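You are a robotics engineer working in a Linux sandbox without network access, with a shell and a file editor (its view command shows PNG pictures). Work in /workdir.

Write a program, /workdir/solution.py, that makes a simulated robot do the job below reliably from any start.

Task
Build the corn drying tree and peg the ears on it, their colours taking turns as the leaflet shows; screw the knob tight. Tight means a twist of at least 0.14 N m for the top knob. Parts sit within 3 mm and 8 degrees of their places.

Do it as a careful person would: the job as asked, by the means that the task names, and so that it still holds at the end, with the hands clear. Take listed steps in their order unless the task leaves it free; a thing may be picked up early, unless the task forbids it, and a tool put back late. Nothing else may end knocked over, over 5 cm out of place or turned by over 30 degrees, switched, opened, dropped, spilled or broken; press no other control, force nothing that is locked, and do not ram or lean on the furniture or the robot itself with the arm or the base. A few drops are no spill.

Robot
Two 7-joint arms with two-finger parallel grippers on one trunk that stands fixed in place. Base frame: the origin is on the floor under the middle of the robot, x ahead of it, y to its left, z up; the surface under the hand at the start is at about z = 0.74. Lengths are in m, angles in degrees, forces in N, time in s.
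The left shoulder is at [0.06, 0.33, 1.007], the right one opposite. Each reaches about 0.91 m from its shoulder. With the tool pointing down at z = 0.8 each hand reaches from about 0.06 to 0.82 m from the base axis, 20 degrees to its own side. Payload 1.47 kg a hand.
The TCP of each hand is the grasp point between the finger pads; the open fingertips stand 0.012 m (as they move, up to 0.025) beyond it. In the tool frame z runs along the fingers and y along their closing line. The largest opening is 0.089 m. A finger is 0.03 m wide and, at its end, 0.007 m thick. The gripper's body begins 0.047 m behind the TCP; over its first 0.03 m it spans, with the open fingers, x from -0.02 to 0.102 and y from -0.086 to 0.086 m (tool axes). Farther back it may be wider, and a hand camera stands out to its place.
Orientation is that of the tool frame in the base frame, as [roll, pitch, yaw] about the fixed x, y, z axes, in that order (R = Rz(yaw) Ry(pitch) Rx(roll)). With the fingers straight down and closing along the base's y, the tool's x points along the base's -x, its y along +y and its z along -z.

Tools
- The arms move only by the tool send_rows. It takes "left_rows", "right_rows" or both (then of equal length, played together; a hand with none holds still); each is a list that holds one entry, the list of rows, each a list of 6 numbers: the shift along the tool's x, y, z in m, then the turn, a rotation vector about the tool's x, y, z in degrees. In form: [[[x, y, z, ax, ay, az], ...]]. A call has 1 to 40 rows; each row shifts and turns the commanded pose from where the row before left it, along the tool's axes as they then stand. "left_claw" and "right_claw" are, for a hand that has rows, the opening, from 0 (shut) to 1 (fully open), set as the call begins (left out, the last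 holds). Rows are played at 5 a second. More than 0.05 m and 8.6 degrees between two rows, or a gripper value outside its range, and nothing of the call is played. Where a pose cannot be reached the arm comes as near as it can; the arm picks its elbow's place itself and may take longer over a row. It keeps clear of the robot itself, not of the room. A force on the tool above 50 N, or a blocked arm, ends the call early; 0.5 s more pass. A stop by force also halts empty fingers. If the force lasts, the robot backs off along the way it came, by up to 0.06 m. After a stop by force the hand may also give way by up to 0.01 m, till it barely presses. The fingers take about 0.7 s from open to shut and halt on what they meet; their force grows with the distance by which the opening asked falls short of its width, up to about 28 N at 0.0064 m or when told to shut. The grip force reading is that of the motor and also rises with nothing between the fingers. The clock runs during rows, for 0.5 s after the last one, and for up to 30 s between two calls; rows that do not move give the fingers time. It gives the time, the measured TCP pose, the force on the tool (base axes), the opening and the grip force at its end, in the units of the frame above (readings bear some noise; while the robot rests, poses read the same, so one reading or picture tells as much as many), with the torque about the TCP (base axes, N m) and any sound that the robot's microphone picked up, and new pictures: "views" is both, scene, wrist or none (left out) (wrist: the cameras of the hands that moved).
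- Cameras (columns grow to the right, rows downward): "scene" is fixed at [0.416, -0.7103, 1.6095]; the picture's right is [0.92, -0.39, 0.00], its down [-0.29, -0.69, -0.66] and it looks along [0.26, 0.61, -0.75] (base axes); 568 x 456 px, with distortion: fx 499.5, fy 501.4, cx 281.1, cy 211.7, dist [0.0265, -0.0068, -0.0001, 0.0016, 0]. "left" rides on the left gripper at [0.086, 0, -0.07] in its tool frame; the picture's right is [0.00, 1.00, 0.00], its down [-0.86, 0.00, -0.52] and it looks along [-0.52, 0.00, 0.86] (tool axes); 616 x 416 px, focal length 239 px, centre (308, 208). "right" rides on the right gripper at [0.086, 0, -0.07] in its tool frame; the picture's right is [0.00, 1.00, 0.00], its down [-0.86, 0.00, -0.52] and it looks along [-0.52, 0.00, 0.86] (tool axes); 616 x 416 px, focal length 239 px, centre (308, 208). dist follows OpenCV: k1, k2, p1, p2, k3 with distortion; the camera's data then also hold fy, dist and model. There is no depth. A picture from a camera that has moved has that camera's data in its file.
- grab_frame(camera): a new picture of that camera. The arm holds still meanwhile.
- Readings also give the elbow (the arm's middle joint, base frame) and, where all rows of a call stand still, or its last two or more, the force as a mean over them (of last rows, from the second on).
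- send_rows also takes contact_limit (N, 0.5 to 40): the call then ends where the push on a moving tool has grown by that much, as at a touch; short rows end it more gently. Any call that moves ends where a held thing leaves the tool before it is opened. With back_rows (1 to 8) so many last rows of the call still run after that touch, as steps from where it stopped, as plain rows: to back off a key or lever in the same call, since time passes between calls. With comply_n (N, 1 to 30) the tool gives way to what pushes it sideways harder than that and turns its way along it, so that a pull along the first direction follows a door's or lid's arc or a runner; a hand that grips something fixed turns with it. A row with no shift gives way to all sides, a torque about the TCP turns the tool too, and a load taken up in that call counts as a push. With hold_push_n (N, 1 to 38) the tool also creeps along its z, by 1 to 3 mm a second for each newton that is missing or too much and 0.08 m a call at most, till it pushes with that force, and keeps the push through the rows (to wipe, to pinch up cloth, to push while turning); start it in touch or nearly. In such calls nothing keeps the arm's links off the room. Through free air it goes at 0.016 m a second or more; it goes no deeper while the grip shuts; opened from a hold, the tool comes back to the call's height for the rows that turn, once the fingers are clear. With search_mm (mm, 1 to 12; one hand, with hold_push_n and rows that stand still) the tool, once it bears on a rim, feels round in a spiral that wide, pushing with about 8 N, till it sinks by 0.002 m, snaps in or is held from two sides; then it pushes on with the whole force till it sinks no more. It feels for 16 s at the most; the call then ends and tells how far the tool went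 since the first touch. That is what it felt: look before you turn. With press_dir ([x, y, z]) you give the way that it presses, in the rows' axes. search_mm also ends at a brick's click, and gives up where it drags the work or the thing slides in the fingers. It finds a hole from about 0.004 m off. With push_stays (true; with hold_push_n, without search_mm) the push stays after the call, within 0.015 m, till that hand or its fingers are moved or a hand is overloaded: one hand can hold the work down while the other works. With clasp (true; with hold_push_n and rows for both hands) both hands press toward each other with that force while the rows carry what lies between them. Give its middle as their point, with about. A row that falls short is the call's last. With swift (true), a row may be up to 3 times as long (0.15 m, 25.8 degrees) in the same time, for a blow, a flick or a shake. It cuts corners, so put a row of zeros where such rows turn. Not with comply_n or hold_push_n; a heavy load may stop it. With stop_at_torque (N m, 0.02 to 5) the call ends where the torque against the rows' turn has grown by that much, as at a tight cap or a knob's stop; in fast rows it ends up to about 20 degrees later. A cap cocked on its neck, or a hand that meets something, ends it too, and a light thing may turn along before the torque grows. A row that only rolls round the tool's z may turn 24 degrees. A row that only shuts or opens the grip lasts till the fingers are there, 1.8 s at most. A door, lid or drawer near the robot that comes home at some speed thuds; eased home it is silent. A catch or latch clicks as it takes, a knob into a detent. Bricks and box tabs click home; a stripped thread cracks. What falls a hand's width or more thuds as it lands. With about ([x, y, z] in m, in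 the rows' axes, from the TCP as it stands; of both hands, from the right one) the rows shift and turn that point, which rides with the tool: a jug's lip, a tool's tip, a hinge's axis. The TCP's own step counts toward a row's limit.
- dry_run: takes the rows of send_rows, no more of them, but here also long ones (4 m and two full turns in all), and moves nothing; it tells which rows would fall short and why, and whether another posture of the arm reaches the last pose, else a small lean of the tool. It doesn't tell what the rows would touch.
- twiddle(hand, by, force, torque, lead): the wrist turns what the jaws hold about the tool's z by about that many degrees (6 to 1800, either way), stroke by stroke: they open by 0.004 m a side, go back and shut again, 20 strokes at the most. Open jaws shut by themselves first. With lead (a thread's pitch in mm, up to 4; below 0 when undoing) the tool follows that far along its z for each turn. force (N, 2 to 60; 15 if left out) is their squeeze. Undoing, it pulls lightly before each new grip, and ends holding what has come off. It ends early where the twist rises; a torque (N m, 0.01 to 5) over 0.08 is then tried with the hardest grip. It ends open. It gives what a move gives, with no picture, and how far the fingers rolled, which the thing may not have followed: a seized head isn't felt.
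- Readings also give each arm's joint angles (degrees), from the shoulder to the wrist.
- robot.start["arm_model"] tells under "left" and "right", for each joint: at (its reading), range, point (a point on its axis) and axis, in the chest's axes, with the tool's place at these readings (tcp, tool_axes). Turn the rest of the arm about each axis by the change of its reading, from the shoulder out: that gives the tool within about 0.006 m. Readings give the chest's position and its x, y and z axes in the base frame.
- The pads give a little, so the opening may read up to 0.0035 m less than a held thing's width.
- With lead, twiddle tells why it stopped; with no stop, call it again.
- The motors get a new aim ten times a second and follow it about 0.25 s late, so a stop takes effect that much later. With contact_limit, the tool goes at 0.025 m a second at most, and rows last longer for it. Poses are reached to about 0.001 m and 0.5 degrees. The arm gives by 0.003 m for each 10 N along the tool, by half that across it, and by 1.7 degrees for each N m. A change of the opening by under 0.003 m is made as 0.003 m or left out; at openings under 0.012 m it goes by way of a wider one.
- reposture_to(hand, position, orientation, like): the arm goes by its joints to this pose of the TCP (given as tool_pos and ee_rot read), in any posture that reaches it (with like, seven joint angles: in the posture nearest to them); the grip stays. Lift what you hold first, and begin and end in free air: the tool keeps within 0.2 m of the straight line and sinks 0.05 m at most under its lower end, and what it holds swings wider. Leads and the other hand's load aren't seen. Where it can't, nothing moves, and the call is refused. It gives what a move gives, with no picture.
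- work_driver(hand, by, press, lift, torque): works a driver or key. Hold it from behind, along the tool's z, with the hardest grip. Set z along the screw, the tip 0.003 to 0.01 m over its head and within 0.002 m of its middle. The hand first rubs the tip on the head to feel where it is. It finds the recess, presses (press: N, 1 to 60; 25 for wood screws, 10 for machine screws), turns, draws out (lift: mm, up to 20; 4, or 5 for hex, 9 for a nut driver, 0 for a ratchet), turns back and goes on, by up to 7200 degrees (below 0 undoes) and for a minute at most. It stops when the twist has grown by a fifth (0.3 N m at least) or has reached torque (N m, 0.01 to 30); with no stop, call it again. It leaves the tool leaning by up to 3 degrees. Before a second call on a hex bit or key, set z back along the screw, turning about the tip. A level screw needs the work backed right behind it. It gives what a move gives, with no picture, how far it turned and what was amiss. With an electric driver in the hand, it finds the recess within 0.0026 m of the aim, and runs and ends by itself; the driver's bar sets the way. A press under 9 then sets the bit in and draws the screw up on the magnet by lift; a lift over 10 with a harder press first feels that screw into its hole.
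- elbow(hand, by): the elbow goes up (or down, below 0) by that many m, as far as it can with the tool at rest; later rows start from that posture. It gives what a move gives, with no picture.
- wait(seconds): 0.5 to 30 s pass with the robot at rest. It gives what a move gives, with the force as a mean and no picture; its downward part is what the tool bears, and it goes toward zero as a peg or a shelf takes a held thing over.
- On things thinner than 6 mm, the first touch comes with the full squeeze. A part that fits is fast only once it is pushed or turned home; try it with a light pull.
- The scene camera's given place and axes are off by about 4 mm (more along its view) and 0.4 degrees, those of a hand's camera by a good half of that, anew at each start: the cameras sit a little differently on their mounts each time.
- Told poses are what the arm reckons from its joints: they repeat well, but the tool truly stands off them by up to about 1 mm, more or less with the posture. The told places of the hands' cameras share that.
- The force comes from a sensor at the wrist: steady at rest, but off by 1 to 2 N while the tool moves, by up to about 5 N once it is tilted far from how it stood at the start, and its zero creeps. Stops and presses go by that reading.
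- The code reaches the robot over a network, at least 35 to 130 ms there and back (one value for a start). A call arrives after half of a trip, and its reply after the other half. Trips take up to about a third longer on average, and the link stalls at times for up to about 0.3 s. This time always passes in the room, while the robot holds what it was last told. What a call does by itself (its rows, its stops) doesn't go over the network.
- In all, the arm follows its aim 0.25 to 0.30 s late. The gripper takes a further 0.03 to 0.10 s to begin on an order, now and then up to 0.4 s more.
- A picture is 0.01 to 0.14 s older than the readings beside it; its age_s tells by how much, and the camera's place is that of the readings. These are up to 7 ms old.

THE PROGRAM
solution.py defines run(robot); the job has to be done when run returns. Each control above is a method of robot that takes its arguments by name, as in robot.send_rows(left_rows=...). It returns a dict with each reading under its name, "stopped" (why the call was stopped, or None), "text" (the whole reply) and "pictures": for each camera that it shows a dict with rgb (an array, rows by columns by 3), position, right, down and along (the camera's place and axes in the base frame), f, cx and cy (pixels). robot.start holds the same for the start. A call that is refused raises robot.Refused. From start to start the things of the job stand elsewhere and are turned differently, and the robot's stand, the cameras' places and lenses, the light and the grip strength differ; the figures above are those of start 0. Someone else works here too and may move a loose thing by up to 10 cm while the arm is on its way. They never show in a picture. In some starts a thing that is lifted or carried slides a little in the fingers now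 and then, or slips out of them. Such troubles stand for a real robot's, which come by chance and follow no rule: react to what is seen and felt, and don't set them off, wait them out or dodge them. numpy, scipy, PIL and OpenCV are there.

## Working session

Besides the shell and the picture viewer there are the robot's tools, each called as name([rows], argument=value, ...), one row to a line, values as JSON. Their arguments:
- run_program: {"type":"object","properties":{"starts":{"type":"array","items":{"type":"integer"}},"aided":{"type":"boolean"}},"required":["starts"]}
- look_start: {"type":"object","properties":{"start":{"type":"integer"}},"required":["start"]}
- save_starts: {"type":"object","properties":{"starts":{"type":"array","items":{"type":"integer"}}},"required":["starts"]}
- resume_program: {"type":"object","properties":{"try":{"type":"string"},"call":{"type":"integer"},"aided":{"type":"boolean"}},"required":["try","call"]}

Start 0 reads:
time: 0.0
left_tool_pos: [0.4294, 0.173, 1.0542]
left_ee_rot: [180.0, 0.0, 180.0]
left_force: [0.0, 0.0, 0.0]
left_torque: [0.0, 0.0, 0.0]
left_gripper_width: 0.0888
left_gripper_force: 0.0
left_joint angles: [39.5, -15.7, -14.3, 118.2, -3.9, 77.0, -153.4]
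left_elbow: [0.0449, 0.3591, 1.303]
right_tool_pos: [0.3659, -0.1396, 1.0763]
right_ee_rot: [-179.9, 0.0, -179.9]
right_force: [0.0, 0.0, 0.0]
right_torque: [0.0, 0.0, 0.0]
right_gripper_width: 0.0888
right_gripper_force: 0.0
right_joint angles: [60.5, -25.3, -22.4, 121.3, -9.5, 82.5, -138.8]
right_elbow: [0.0381, -0.411, 1.2931]
chest position: [0.0, -0.0, 1.0071]
chest axes: [[1.0, 0.0004, 0.0], [-0.0004, 1.0, 0.0], [0.0, 0.0, 1.0]]
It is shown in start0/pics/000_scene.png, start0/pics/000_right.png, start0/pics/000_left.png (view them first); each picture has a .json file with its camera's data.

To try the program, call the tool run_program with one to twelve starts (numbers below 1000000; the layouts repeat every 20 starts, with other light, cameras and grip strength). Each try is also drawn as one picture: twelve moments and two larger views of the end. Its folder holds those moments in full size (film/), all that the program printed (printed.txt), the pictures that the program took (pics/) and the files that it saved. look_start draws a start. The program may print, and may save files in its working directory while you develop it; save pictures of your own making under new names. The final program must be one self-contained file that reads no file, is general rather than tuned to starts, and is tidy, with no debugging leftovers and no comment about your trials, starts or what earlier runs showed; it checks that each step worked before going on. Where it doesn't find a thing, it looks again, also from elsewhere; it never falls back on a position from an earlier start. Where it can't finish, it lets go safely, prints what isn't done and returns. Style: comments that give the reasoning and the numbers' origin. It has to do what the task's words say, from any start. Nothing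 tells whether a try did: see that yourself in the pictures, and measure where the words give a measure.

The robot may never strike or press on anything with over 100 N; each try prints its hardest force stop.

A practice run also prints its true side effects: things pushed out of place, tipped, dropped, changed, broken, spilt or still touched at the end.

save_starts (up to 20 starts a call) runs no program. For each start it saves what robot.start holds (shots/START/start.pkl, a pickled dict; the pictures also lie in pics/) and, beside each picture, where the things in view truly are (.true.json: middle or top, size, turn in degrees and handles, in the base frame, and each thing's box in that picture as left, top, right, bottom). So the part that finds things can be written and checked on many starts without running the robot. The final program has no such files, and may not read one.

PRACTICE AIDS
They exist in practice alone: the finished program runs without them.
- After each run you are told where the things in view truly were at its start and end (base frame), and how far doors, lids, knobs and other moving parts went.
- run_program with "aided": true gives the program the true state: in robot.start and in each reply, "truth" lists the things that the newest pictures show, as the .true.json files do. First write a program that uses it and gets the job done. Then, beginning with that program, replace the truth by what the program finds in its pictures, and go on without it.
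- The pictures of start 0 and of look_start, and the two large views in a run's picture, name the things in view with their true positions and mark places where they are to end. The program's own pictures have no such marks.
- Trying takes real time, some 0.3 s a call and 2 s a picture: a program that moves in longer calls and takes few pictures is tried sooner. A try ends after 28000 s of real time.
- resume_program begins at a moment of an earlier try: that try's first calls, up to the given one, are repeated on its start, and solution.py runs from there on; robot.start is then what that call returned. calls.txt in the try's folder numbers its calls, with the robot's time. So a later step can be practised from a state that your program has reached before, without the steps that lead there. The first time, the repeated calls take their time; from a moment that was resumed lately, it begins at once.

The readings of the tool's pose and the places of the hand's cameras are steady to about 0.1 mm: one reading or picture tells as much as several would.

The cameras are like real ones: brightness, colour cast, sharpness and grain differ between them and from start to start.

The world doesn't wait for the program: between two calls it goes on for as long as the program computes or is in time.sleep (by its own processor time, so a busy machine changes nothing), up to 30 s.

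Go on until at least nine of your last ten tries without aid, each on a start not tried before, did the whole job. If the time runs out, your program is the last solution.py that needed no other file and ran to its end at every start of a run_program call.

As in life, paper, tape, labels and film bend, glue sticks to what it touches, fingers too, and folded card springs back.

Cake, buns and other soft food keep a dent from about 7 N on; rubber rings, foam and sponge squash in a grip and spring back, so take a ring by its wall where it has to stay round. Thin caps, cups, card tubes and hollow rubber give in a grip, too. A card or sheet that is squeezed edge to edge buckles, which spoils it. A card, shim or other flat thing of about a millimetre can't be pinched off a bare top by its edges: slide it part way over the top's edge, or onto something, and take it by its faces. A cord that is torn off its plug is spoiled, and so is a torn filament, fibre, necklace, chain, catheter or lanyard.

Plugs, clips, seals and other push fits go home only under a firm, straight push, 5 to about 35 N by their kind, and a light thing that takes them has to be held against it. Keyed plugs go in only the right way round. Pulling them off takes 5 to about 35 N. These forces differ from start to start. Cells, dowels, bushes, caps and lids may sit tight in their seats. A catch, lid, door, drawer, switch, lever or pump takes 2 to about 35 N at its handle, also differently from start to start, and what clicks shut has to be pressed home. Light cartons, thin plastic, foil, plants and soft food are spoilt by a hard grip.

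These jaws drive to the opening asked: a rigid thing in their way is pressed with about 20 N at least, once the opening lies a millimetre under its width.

```bash
cd /workdir && ls -laR . | head -50 && for f in start0/pics/*.json; do echo $f; cat $f; echo; done; nproc; free -g; python3 -c "import cv2, numpy, scipy; print(cv2.__version__, numpy.__version__, scipy.__version__)"
```

```text
.:
total 16
drwxr-xr-x  4 agent agent 4096 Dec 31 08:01 .
drwxr-xr-x 22 root  root  4096 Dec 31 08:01 ..
drwxr-xr-x  2 agent agent 4096 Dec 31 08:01 pics
drwxr-xr-x  3 agent agent 4096 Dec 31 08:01 start0

./pics:
total 8
drwxr-xr-x 2 agent agent 4096 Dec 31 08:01 .
drwxr-xr-x 4 agent agent 4096 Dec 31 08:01 ..

./start0:
total 12
drwxr-xr-x 3 agent agent 4096 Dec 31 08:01 .
drwxr-xr-x 4 agent agent 4096 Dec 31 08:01 ..
drwxr-xr-x 2 agent agent 4096 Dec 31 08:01 pics

./start0/pics:
total 1172
drwxr-xr-x 2 agent agent   4096 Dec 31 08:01 .
drwxr-xr-x 3 agent agent   4096 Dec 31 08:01 ..
-rw-r--r-- 1 agent agent    195 Jan  1  1970 000_left.json
-rw-r--r-- 1 agent agent 348169 Jan  1  1970 000_left.png
-rw-r--r-- 1 agent agent    197 Jan  1  1970 000_right.json
-rw-r--r-- 1 agent agent 445940 Jan  1  1970 000_right.png
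-rw-r--r-- 1 agent agent    277 Jan  1  1970 000_scene.json
-rw-r--r-- 1 agent agent 378224 Jan  1  1970 000_scene.png
start0/pics/000_left.json
{"position": [0.3435, 0.1732, 1.1251], "right": [-0.0001, 1.0, -0.0005], "down": [0.856, 0.0004, 0.5169], "along": [0.5169, -0.0003, -0.856], "f": 239.2, "cx": 308.0, "cy": 208.0, "age_s": 0.019}
start0/pics/000_right.json
{"position": [0.2796, -0.1402, 1.1472], "right": [-0.0021, 1.0, -0.0012], "down": [0.8561, 0.0024, 0.5169], "along": [0.5169, -0.0001, -0.8561], "f": 239.2, "cx": 308.0, "cy": 208.0, "age_s": 0.02}
start0/pics/000_scene.json
{"position": [0.416, -0.7103, 1.6095], "right": [0.9209, -0.3898, 0.0], "down": [-0.2935, -0.6933, -0.6581], "along": [0.2566, 0.6061, -0.7529], "f": 499.5, "cx": 281.1, "cy": 211.7, "fy": 501.4, "dist": [0.0265, -0.0068, -0.0001, 0.0016, 0], "model": "radial", "age_s": 0.107}
2
               total        used        free      shared  buff/cache   available
Mem:               3           0           3           0           0           3
Swap:              0           0           0
4.12.0 2.3.5 1.16.1
```

View /workdir/start0/pics/000_scene.png

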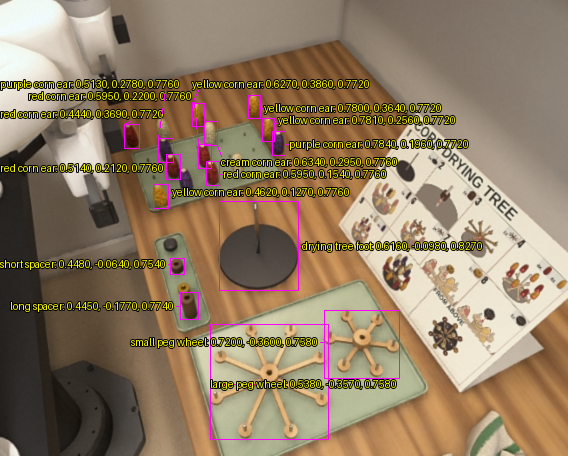

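View /workdir/start0/pics/000_right.png

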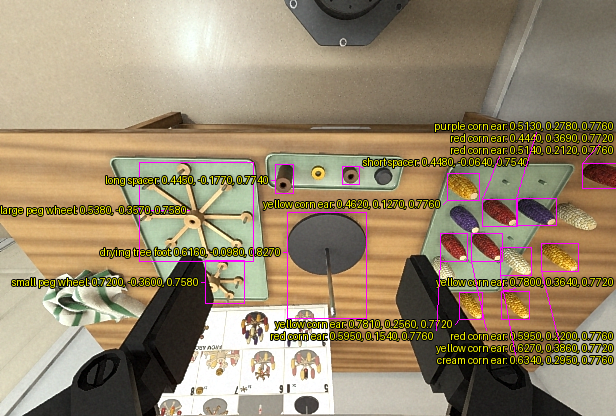

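View /workdir/start0/pics/000_left.png

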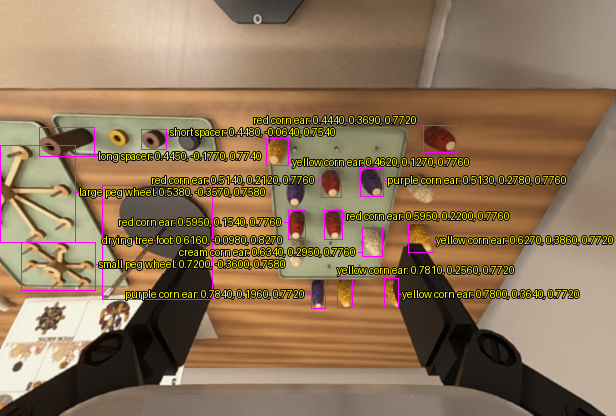

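save_starts(starts=[0,1,2,3,4,5,6,7,8,9,10,11,12,13,14,15,16,17,18,19])

```text
shots/0: start.pkl, pics/000_scene.true.json, pics/000_right.true.json, pics/000_left.true.json
shots/1: start.pkl, pics/000_scene.true.json, pics/000_right.true.json, pics/000_left.true.json
shots/2: start.pkl, pics/000_scene.true.json, pics/000_right.true.json, pics/000_left.true.json
shots/3: start.pkl, pics/000_scene.true.json, pics/000_right.true.json, pics/000_left.true.json
shots/4: start.pkl, pics/000_scene.true.json, pics/000_right.true.json, pics/000_left.true.json
shots/5: start.pkl, pics/000_scene.true.json, pics/000_right.true.json, pics/000_left.true.json
shots/6: start.pkl, pics/000_scene.true.json, pics/000_right.true.json, pics/000_left.true.json
shots/7: start.pkl, pics/000_scene.true.json, pics/000_right.true.json, pics/000_left.true.json
shots/8: start.pkl, pics/000_scene.true.json, pics/000_right.true.json, pics/000_left.true.json
shots/9: start.pkl, pics/000_scene.true.json, pics/000_right.true.json, pics/000_left.true.json
shots/10: start.pkl, pics/000_scene.true.json, pics/000_right.true.json, pics/000_left.true.json
shots/11: start.pkl, pics/000_scene.true.json, pics/000_right.true.json, pics/000_left.true.json
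shots/12: start.pkl, pics/000_scene.true.json, pics/000_right.true.json, pics/000_left.true.json
shots/13: start.pkl, pics/000_scene.true.json, pics/000_right.true.json, pics/000_left.true.json
shots/14: start.pkl, pics/000_scene.true.json, pics/000_right.true.json, pics/000_left.true.json
shots/15: start.pkl, pics/000_scene.true.json, pics/000_right.true.json, pics/000_left.true.json
shots/16: start.pkl, pics/000_scene.true.json, pics/000_right.true.json, pics/000_left.true.json
shots/17: start.pkl, pics/000_scene.true.json, pics/000_right.true.json, pics/000_left.true.json
shots/18: start.pkl, pics/000_scene.true.json, pics/000_right.true.json, pics/000_left.true.json
shots/19: start.pkl, pics/000_scene.true.json, pics/000_right.true.json, pics/000_left.true.json
```

```bash
cd /workdir && ls -la shots/0 shots/0/pics && cat shots/0/pics/000_scene.true.json && echo && cat shots/0/pics/000_right.true.json; python3 -c "
import pickle
d=pickle.load(open('shots/0/start.pkl','rb'))
for k,v in d.items():
    if k=='pictures':
        for c,p in v.items():
            print(c,{kk:(vv if kk!='rgb' else vv.shape) for kk,vv in p.items()})
    else: print(k,repr(v))
"
```

```text
shots/0:
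total 2280
drwxr-xr-x  3 agent agent    4096 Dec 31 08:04 .
drwxr-xr-x 22 agent agent    4096 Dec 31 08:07 ..
drwxr-xr-x  2 agent agent    4096 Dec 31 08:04 pics
-rw-r--r--  1 agent agent 2319304 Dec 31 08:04 start.pkl

shots/0/pics:
total 1144
drwxr-xr-x 2 agent agent   4096 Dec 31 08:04 .
drwxr-xr-x 3 agent agent   4096 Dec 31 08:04 ..
-rw-r--r-- 1 agent agent    195 Jan  1  1970 000_left.json
-rw-r--r-- 1 agent agent 331400 Jan  1  1970 000_left.png
-rw-r--r-- 1 agent agent   2822 Jan  1  1970 000_left.true.json
-rw-r--r-- 1 agent agent    197 Jan  1  1970 000_right.json
-rw-r--r-- 1 agent agent 441325 Jan  1  1970 000_right.png
-rw-r--r-- 1 agent agent   2800 Jan  1  1970 000_right.true.json
-rw-r--r-- 1 agent agent    277 Jan  1  1970 000_scene.json
-rw-r--r-- 1 agent agent 362928 Jan  1  1970 000_scene.png
-rw-r--r-- 1 agent agent   2828 Jan  1  1970 000_scene.true.json
{"time_s": 0.0, "things": [{"name": "drying tree foot", "centre": [0.616, -0.098, 0.827], "size": [0.17, 0.17, 0.174], "yaw": -176.0, "tilt": 0, "foot_top_z": [0.74, 0.914], "box": [219, 201, 298, 290]}, {"name": "short spacer", "centre": [0.448, -0.064, 0.754], "size": [0.026, 0.026, 0.02], "yaw": -91.0, "tilt": 0, "foot_top_z": [0.744, 0.764], "box": [170, 258, 184, 274]}, {"name": "large peg wheel", "centre": [0.538, -0.357, 0.758], "size": [0.218, 0.218, 0.028], "yaw": -91.0, "tilt": 0, "foot_top_z": [0.744, 0.772], "box": [210, 324, 328, 439]}, {"name": "yellow corn ear", "centre": [0.78, 0.364, 0.772], "size": [0.031, 0.031, 0.064], "yaw": 71.0, "tilt": 0, "foot_top_z": [0.74, 0.804], "box": [248, 95, 260, 118]}, {"name": "red corn ear", "centre": [0.514, 0.212, 0.776], "size": [0.031, 0.031, 0.064], "yaw": -110.0, "tilt": 0, "foot_top_z": [0.744, 0.808], "box": [166, 154, 180, 179]}, {"name":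 "yellow corn ear", "centre": [0.781, 0.256, 0.772], "size": [0.031, 0.031, 0.064], "yaw": 32.0, "tilt": 0, "foot_top_z": [0.74, 0.804], "box": [262, 118, 274, 141]}, {"name": "red corn ear", "centre": [0.444, 0.369, 0.772], "size": [0.031, 0.031, 0.064], "yaw": -14.0, "tilt": 0, "foot_top_z": [0.74, 0.804], "box": [124, 124, 139, 148]}, {"name": "yellow corn ear", "centre": [0.462, 0.127, 0.776], "size": [0.031, 0.031, 0.064], "yaw": 112.0, "tilt": 0, "foot_top_z": [0.744, 0.808], "box": [153, 184, 168, 208]}, {"name": "red corn ear", "centre": [0.595, 0.22, 0.776], "size": [0.031, 0.031, 0.064], "yaw": -90.0, "tilt": 0, "foot_top_z": [0.744, 0.808], "box": [198, 144, 211, 168]}, {"name": "yellow corn ear", "centre": [0.627, 0.386, 0.772], "size": [0.031, 0.031, 0.064], "yaw": 38.0, "tilt": 0, "foot_top_z": [0.74, 0.804], "box": [192, 103, 204, 126]}, {"name": "red corn ear", "centre": [0.595, 0.154, 0.776], "size": [0.031, 0.031, 0.064], "yaw": -90.0, "tilt": 0, "foot_top_z": [0.744, 0.808], "box": [206, 161, 219, 185]}, {"name": "long spacer", "centre": [0.445, -0.177, 0.774], "size": [0.026, 0.026, 0.06], "yaw": -91.0, "tilt": 0, "foot_top_z": [0.744, 0.804], "box": [180, 292, 198, 319]}, {"name": "small peg wheel", "centre": [0.72, -0.36, 0.758], "size": [0.138, 0.122, 0.028], "yaw": -91.0, "tilt": 0, "foot_top_z": [0.744, 0.772], "box": [324, 310, 399, 378]}, {"name": "purple corn ear", "centre": [0.784, 0.196, 0.772], "size": [0.031, 0.031, 0.064], "yaw": -3.0, "tilt": 0, "foot_top_z": [0.74, 0.804], "box": [272, 131, 285, 155]}, {"name": "cream corn ear", "centre": [0.634, 0.295, 0.776], "size": [0.031, 0.031, 0.064], "yaw": 119.0, "tilt": 0, "foot_top_z": [0.744, 0.808], "box": [204, 121, 217, 145]}, {"name": "purple corn ear", "centre": [0.513, 0.278, 0.776], "size":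 [0.031, 0.031, 0.064], "yaw": -67.0, "tilt": 0, "foot_top_z": [0.744, 0.808], "box": [158, 138, 173, 162]}]}
{"time_s": 0.0, "things": [{"name": "drying tree foot", "centre": [0.616, -0.098, 0.827], "size": [0.17, 0.17, 0.174], "yaw": -176.0, "tilt": 0, "foot_top_z": [0.74, 0.914], "box": [287, 212, 366, 318]}, {"name": "short spacer", "centre": [0.448, -0.064, 0.754], "size": [0.026, 0.026, 0.02], "yaw": -91.0, "tilt": 0, "foot_top_z": [0.744, 0.764], "box": [342, 166, 359, 184]}, {"name": "large peg wheel", "centre": [0.538, -0.357, 0.758], "size": [0.218, 0.218, 0.028], "yaw": -91.0, "tilt": 0, "foot_top_z": [0.744, 0.772], "box": [139, 162, 253, 261]}, {"name": "yellow corn ear", "centre": [0.78, 0.364, 0.772], "size": [0.031, 0.031, 0.064], "yaw": 71.0, "tilt": 0, "foot_top_z": [0.74, 0.804], "box": [501, 291, 529, 319]}, {"name": "red corn ear", "centre": [0.514, 0.212, 0.776], "size": [0.031, 0.031, 0.064], "yaw": -110.0, "tilt": 0, "foot_top_z": [0.744, 0.808], "box": [482, 199, 517, 226]}, {"name": "yellow corn ear", "centre": [0.781, 0.256, 0.772], "size": [0.031, 0.031, 0.064], "yaw": 32.0, "tilt": 0, "foot_top_z": [0.74, 0.804], "box": [459, 292, 482, 319]}, {"name": "red corn ear", "centre": [0.444, 0.369, 0.772], "size": [0.031, 0.031, 0.064], "yaw": -14.0, "tilt": 0, "foot_top_z": [0.74, 0.804], "box": [582, 163, 616, 188]}, {"name": "yellow corn ear", "centre": [0.462, 0.127, 0.776], "size": [0.031, 0.031, 0.064], "yaw": 112.0, "tilt": 0, "foot_top_z": [0.744, 0.808], "box": [447, 173, 479, 200]}, {"name": "red corn ear", "centre": [0.595, 0.22, 0.776], "size": [0.031, 0.031, 0.064], "yaw": -90.0, "tilt": 0, "foot_top_z": [0.744, 0.808], "box": [471, 233, 502, 261]}, {"name": "yellow corn ear", "centre": [0.627, 0.386, 0.772], "size": [0.031, 0.031, 0.064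], "yaw": 38.0, "tilt": 0, "foot_top_z": [0.74, 0.804], "box": [541, 243, 578, 271]}, {"name": "red corn ear", "centre": [0.595, 0.154, 0.776], "size": [0.031, 0.031, 0.064], "yaw": -90.0, "tilt": 0, "foot_top_z": [0.744, 0.808], "box": [440, 233, 467, 261]}, {"name": "long spacer", "centre": [0.445, -0.177, 0.774], "size": [0.026, 0.026, 0.06], "yaw": -91.0, "tilt": 0, "foot_top_z": [0.744, 0.804], "box": [275, 164, 293, 193]}, {"name": "small peg wheel", "centre": [0.72, -0.36, 0.758], "size": [0.138, 0.122, 0.028], "yaw": -91.0, "tilt": 0, "foot_top_z": [0.744, 0.772], "box": [205, 260, 244, 303]}, {"name": "purple corn ear", "centre": [0.784, 0.196, 0.772], "size": [0.031, 0.031, 0.064], "yaw": -3.0, "tilt": 0, "foot_top_z": [0.74, 0.804]}, {"name": "cream corn ear", "centre": [0.634, 0.295, 0.776], "size": [0.031, 0.031, 0.064], "yaw": 119.0, "tilt": 0, "foot_top_z": [0.744, 0.808], "box": [500, 247, 531, 275]}, {"name": "purple corn ear", "centre": [0.513, 0.278, 0.776], "size": [0.031, 0.031, 0.064], "yaw": -67.0, "tilt": 0, "foot_top_z": [0.744, 0.808], "box": [516, 198, 556, 225]}]}stopped None
text 'time: 0.0\nleft_tool_pos: [0.4294, 0.173, 1.0542]\nleft_ee_rot: [180.0, 0.0, 180.0]\nleft_force: [0.0, 0.0, 0.0]\nleft_torque: [0.0, 0.0, 0.0]\nleft_gripper_width: 0.0888\nleft_gripper_force: 0.0\nleft_joint angles: [39.5, -15.7, -14.3, 118.2, -3.9, 77.0, -153.4]\nleft_elbow: [0.0449, 0.3591, 1.303]\nright_tool_pos: [0.3659, -0.1396, 1.0763]\nright_ee_rot: [-179.9, 0.0, -179.9]\nright_force: [0.0, 0.0, 0.0]\nright_torque: [0.0, 0.0, 0.0]\nright_gripper_width: 0.0888\nright_gripper_force: 0.0\nright_joint angles: [60.5, -25.3, -22.4, 121.3, -9.5, 82.5, -138.8]\nright_elbow: [0.0381, -0.411, 1.2931]\nchest position: [0.0, -0.0, 1.0071]\nchest axes: [[1.0, 0.0004, 0.0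], [-0.0004, 1.0, 0.0], [0.0, 0.0, 1.0]]'
time 0.0
left_tool_pos [0.4294, 0.173, 1.0542]
left_ee_rot [180.0, 0.0, 180.0]
left_force [0.0, 0.0, 0.0]
left_torque [0.0, 0.0, 0.0]
left_gripper_width 0.0888
left_gripper_force 0.0
left_joint angles [39.5, -15.7, -14.3, 118.2, -3.9, 77.0, -153.4]
left_elbow [0.0449, 0.3591, 1.303]
right_tool_pos [0.3659, -0.1396, 1.0763]
right_ee_rot [-179.9, 0.0, -179.9]
right_force [0.0, 0.0, 0.0]
right_torque [0.0, 0.0, 0.0]
right_gripper_width 0.0888
right_gripper_force 0.0
right_joint angles [60.5, -25.3, -22.4, 121.3, -9.5, 82.5, -138.8]
right_elbow [0.0381, -0.411, 1.2931]
chest position [0.0, -0.0, 1.0071]
chest axes [[1.0, 0.0004, 0.0], [-0.0004, 1.0, 0.0], [0.0, 0.0, 1.0]]
scene {'position': array([ 0.416 , -0.7103,  1.6095]), 'right': array([ 0.9209, -0.3898,  0.    ]), 'down': array([-0.2935, -0.6933, -0.6581]), 'along': array([ 0.2566,  0.6061, -0.7529]), 'f': 499.5, 'cx': 281.1, 'cy': 211.7, 'fy': 501.4, 'dist': array([ 0.0265, -0.0068, -0.0001,  0.0016,  0.    ]), 'model': 'radial', 'age_s': 0.107, 'rgb': (456, 568, 3)}
right {'position': array([ 0.2796, -0.1402,  1.1472]), 'right': array([-0.0021,  1.    , -0.0012]), 'down': array([0.8561, 0.0024, 0.5169]), 'along': array([ 5.169e-01, -1.000e-04, -8.561e-01]), 'f': 239.2, 'cx': 308.0, 'cy': 208.0, 'age_s': 0.02, 'rgb': (416, 616, 3)}
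left {'position': array([0.3435, 0.1732, 1.1251]), 'right': array([-1.e-04,  1.e+00, -5.e-04]), 'down': array([8.560e-01, 4.000e-04, 5.169e-01]), 'along': array([ 5.169e-01, -3.000e-04, -8.560e-01]), 'f': 239.2, 'cx': 308.0, 'cy': 208.0, 'age_s': 0.019, 'rgb': (416, 616, 3)}
arm_model {'left': {'at': [39.49, -15.66, -14.3, 118.22, -3.91, 76.99, -153.44], 'range': [[-175.0, 175.0], [-116.0, 118.0], [-175.0, 175.0], [-3.0, 181.0], [-175.0, 175.0], [-95.0, 178.0], [-175.0, 175.0]], 'point': [[0.06, 0.33, 0.0], [0.06, 0.33, 0.0], [-0.001, 0.3803, 0.2821], [0.045, 0.3591, 0.2959], [0.3614, 0.2068, 0.2942], [0.3614, 0.2068, 0.2942], [0.4294, 0.1727, 0.1972]], 'axis': [[0.0, 0.0, -1.0], [0.6359, 0.7718, 0.0], [0.2083, -0.1716, -0.9629], [0.4327, 0.8991, -0.0667], [-0.8714, 0.436, 0.2249], [0.4475, 0.8943, -0.0001], [-0.0002, 0.0002, 1.0]], 'slides': [False, False, False, False, False, False, False], 'tcp': [0.4294, 0.1727, 0.0474], 'tool_axes': [[-1.0, 0.0004, -0.0002], [0.0004, 1.0, -0.0002], [0.0002, -0.0002, -1.0]]}, 'right': {'at': [60.48, -25.28, -22.45, 121.27, -9.5, 82.46, -138.81], 'range': [[-175.0, 175.0], [-116.0, 118.0], [-175.0, 175.0], [-3.0, 181.0], [-175.0, 175.0], [-95.0, 178.0], [-175.0, 175.0]], 'point': [[0.06, -0.33, 0.0], [0.06, -0.33, 0.0], [-0.0016, -0.4389, 0.2649], [0.0374, -0.4106, 0.2857], [0.3086, -0.1896, 0.3162], [0.3086, -0.1896, 0.3162], [0.3657, -0.1396, 0.2192]], 'axis': [[0.0, 0.0, 1.0], [-0.8702, 0.4927, 0.0], [-0.2104, -0.3716, 0.9043], [-0.6342, 0.7558, 0.163], [0.7451, 0.6537, -0.132], [-0.6595, 0.7517, -0.0006], [-0.0001, -0.0009, -1.0]], 'slides': [False, False, False, False, False, False, False], 'tcp': [0.3657, -0.1397, 0.0694], 'tool_axes': [[-1.0, -0.0014, 0.0001], [-0.0014, 1.0, -0.0009], [-0.0001, -0.0009, -1.0]]}}
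```

```bash
cd /workdir && mkdir -p v && python3 -c "
from PIL import Image
import numpy as np
for k in range(0,20,4):
    ims=[Image.open(f'shots/{s}/pics/000_scene.png').resize((852,684),Image.LANCZOS) for s in range(k,k+4)]
    M=Image.new('RGB',(1704,1368))
    for i,im in enumerate(ims): M.paste(im,((i%2)*852,(i//2)*684))
    M.save(f'v/scene{k}.png')
im=Image.open('shots/0/pics/000_scene.png').crop((320,100,568,400)).resize((248*5,1500),Image.LANCZOS); im.save('v/leaf.png')
"
```

```text
(no output)
```

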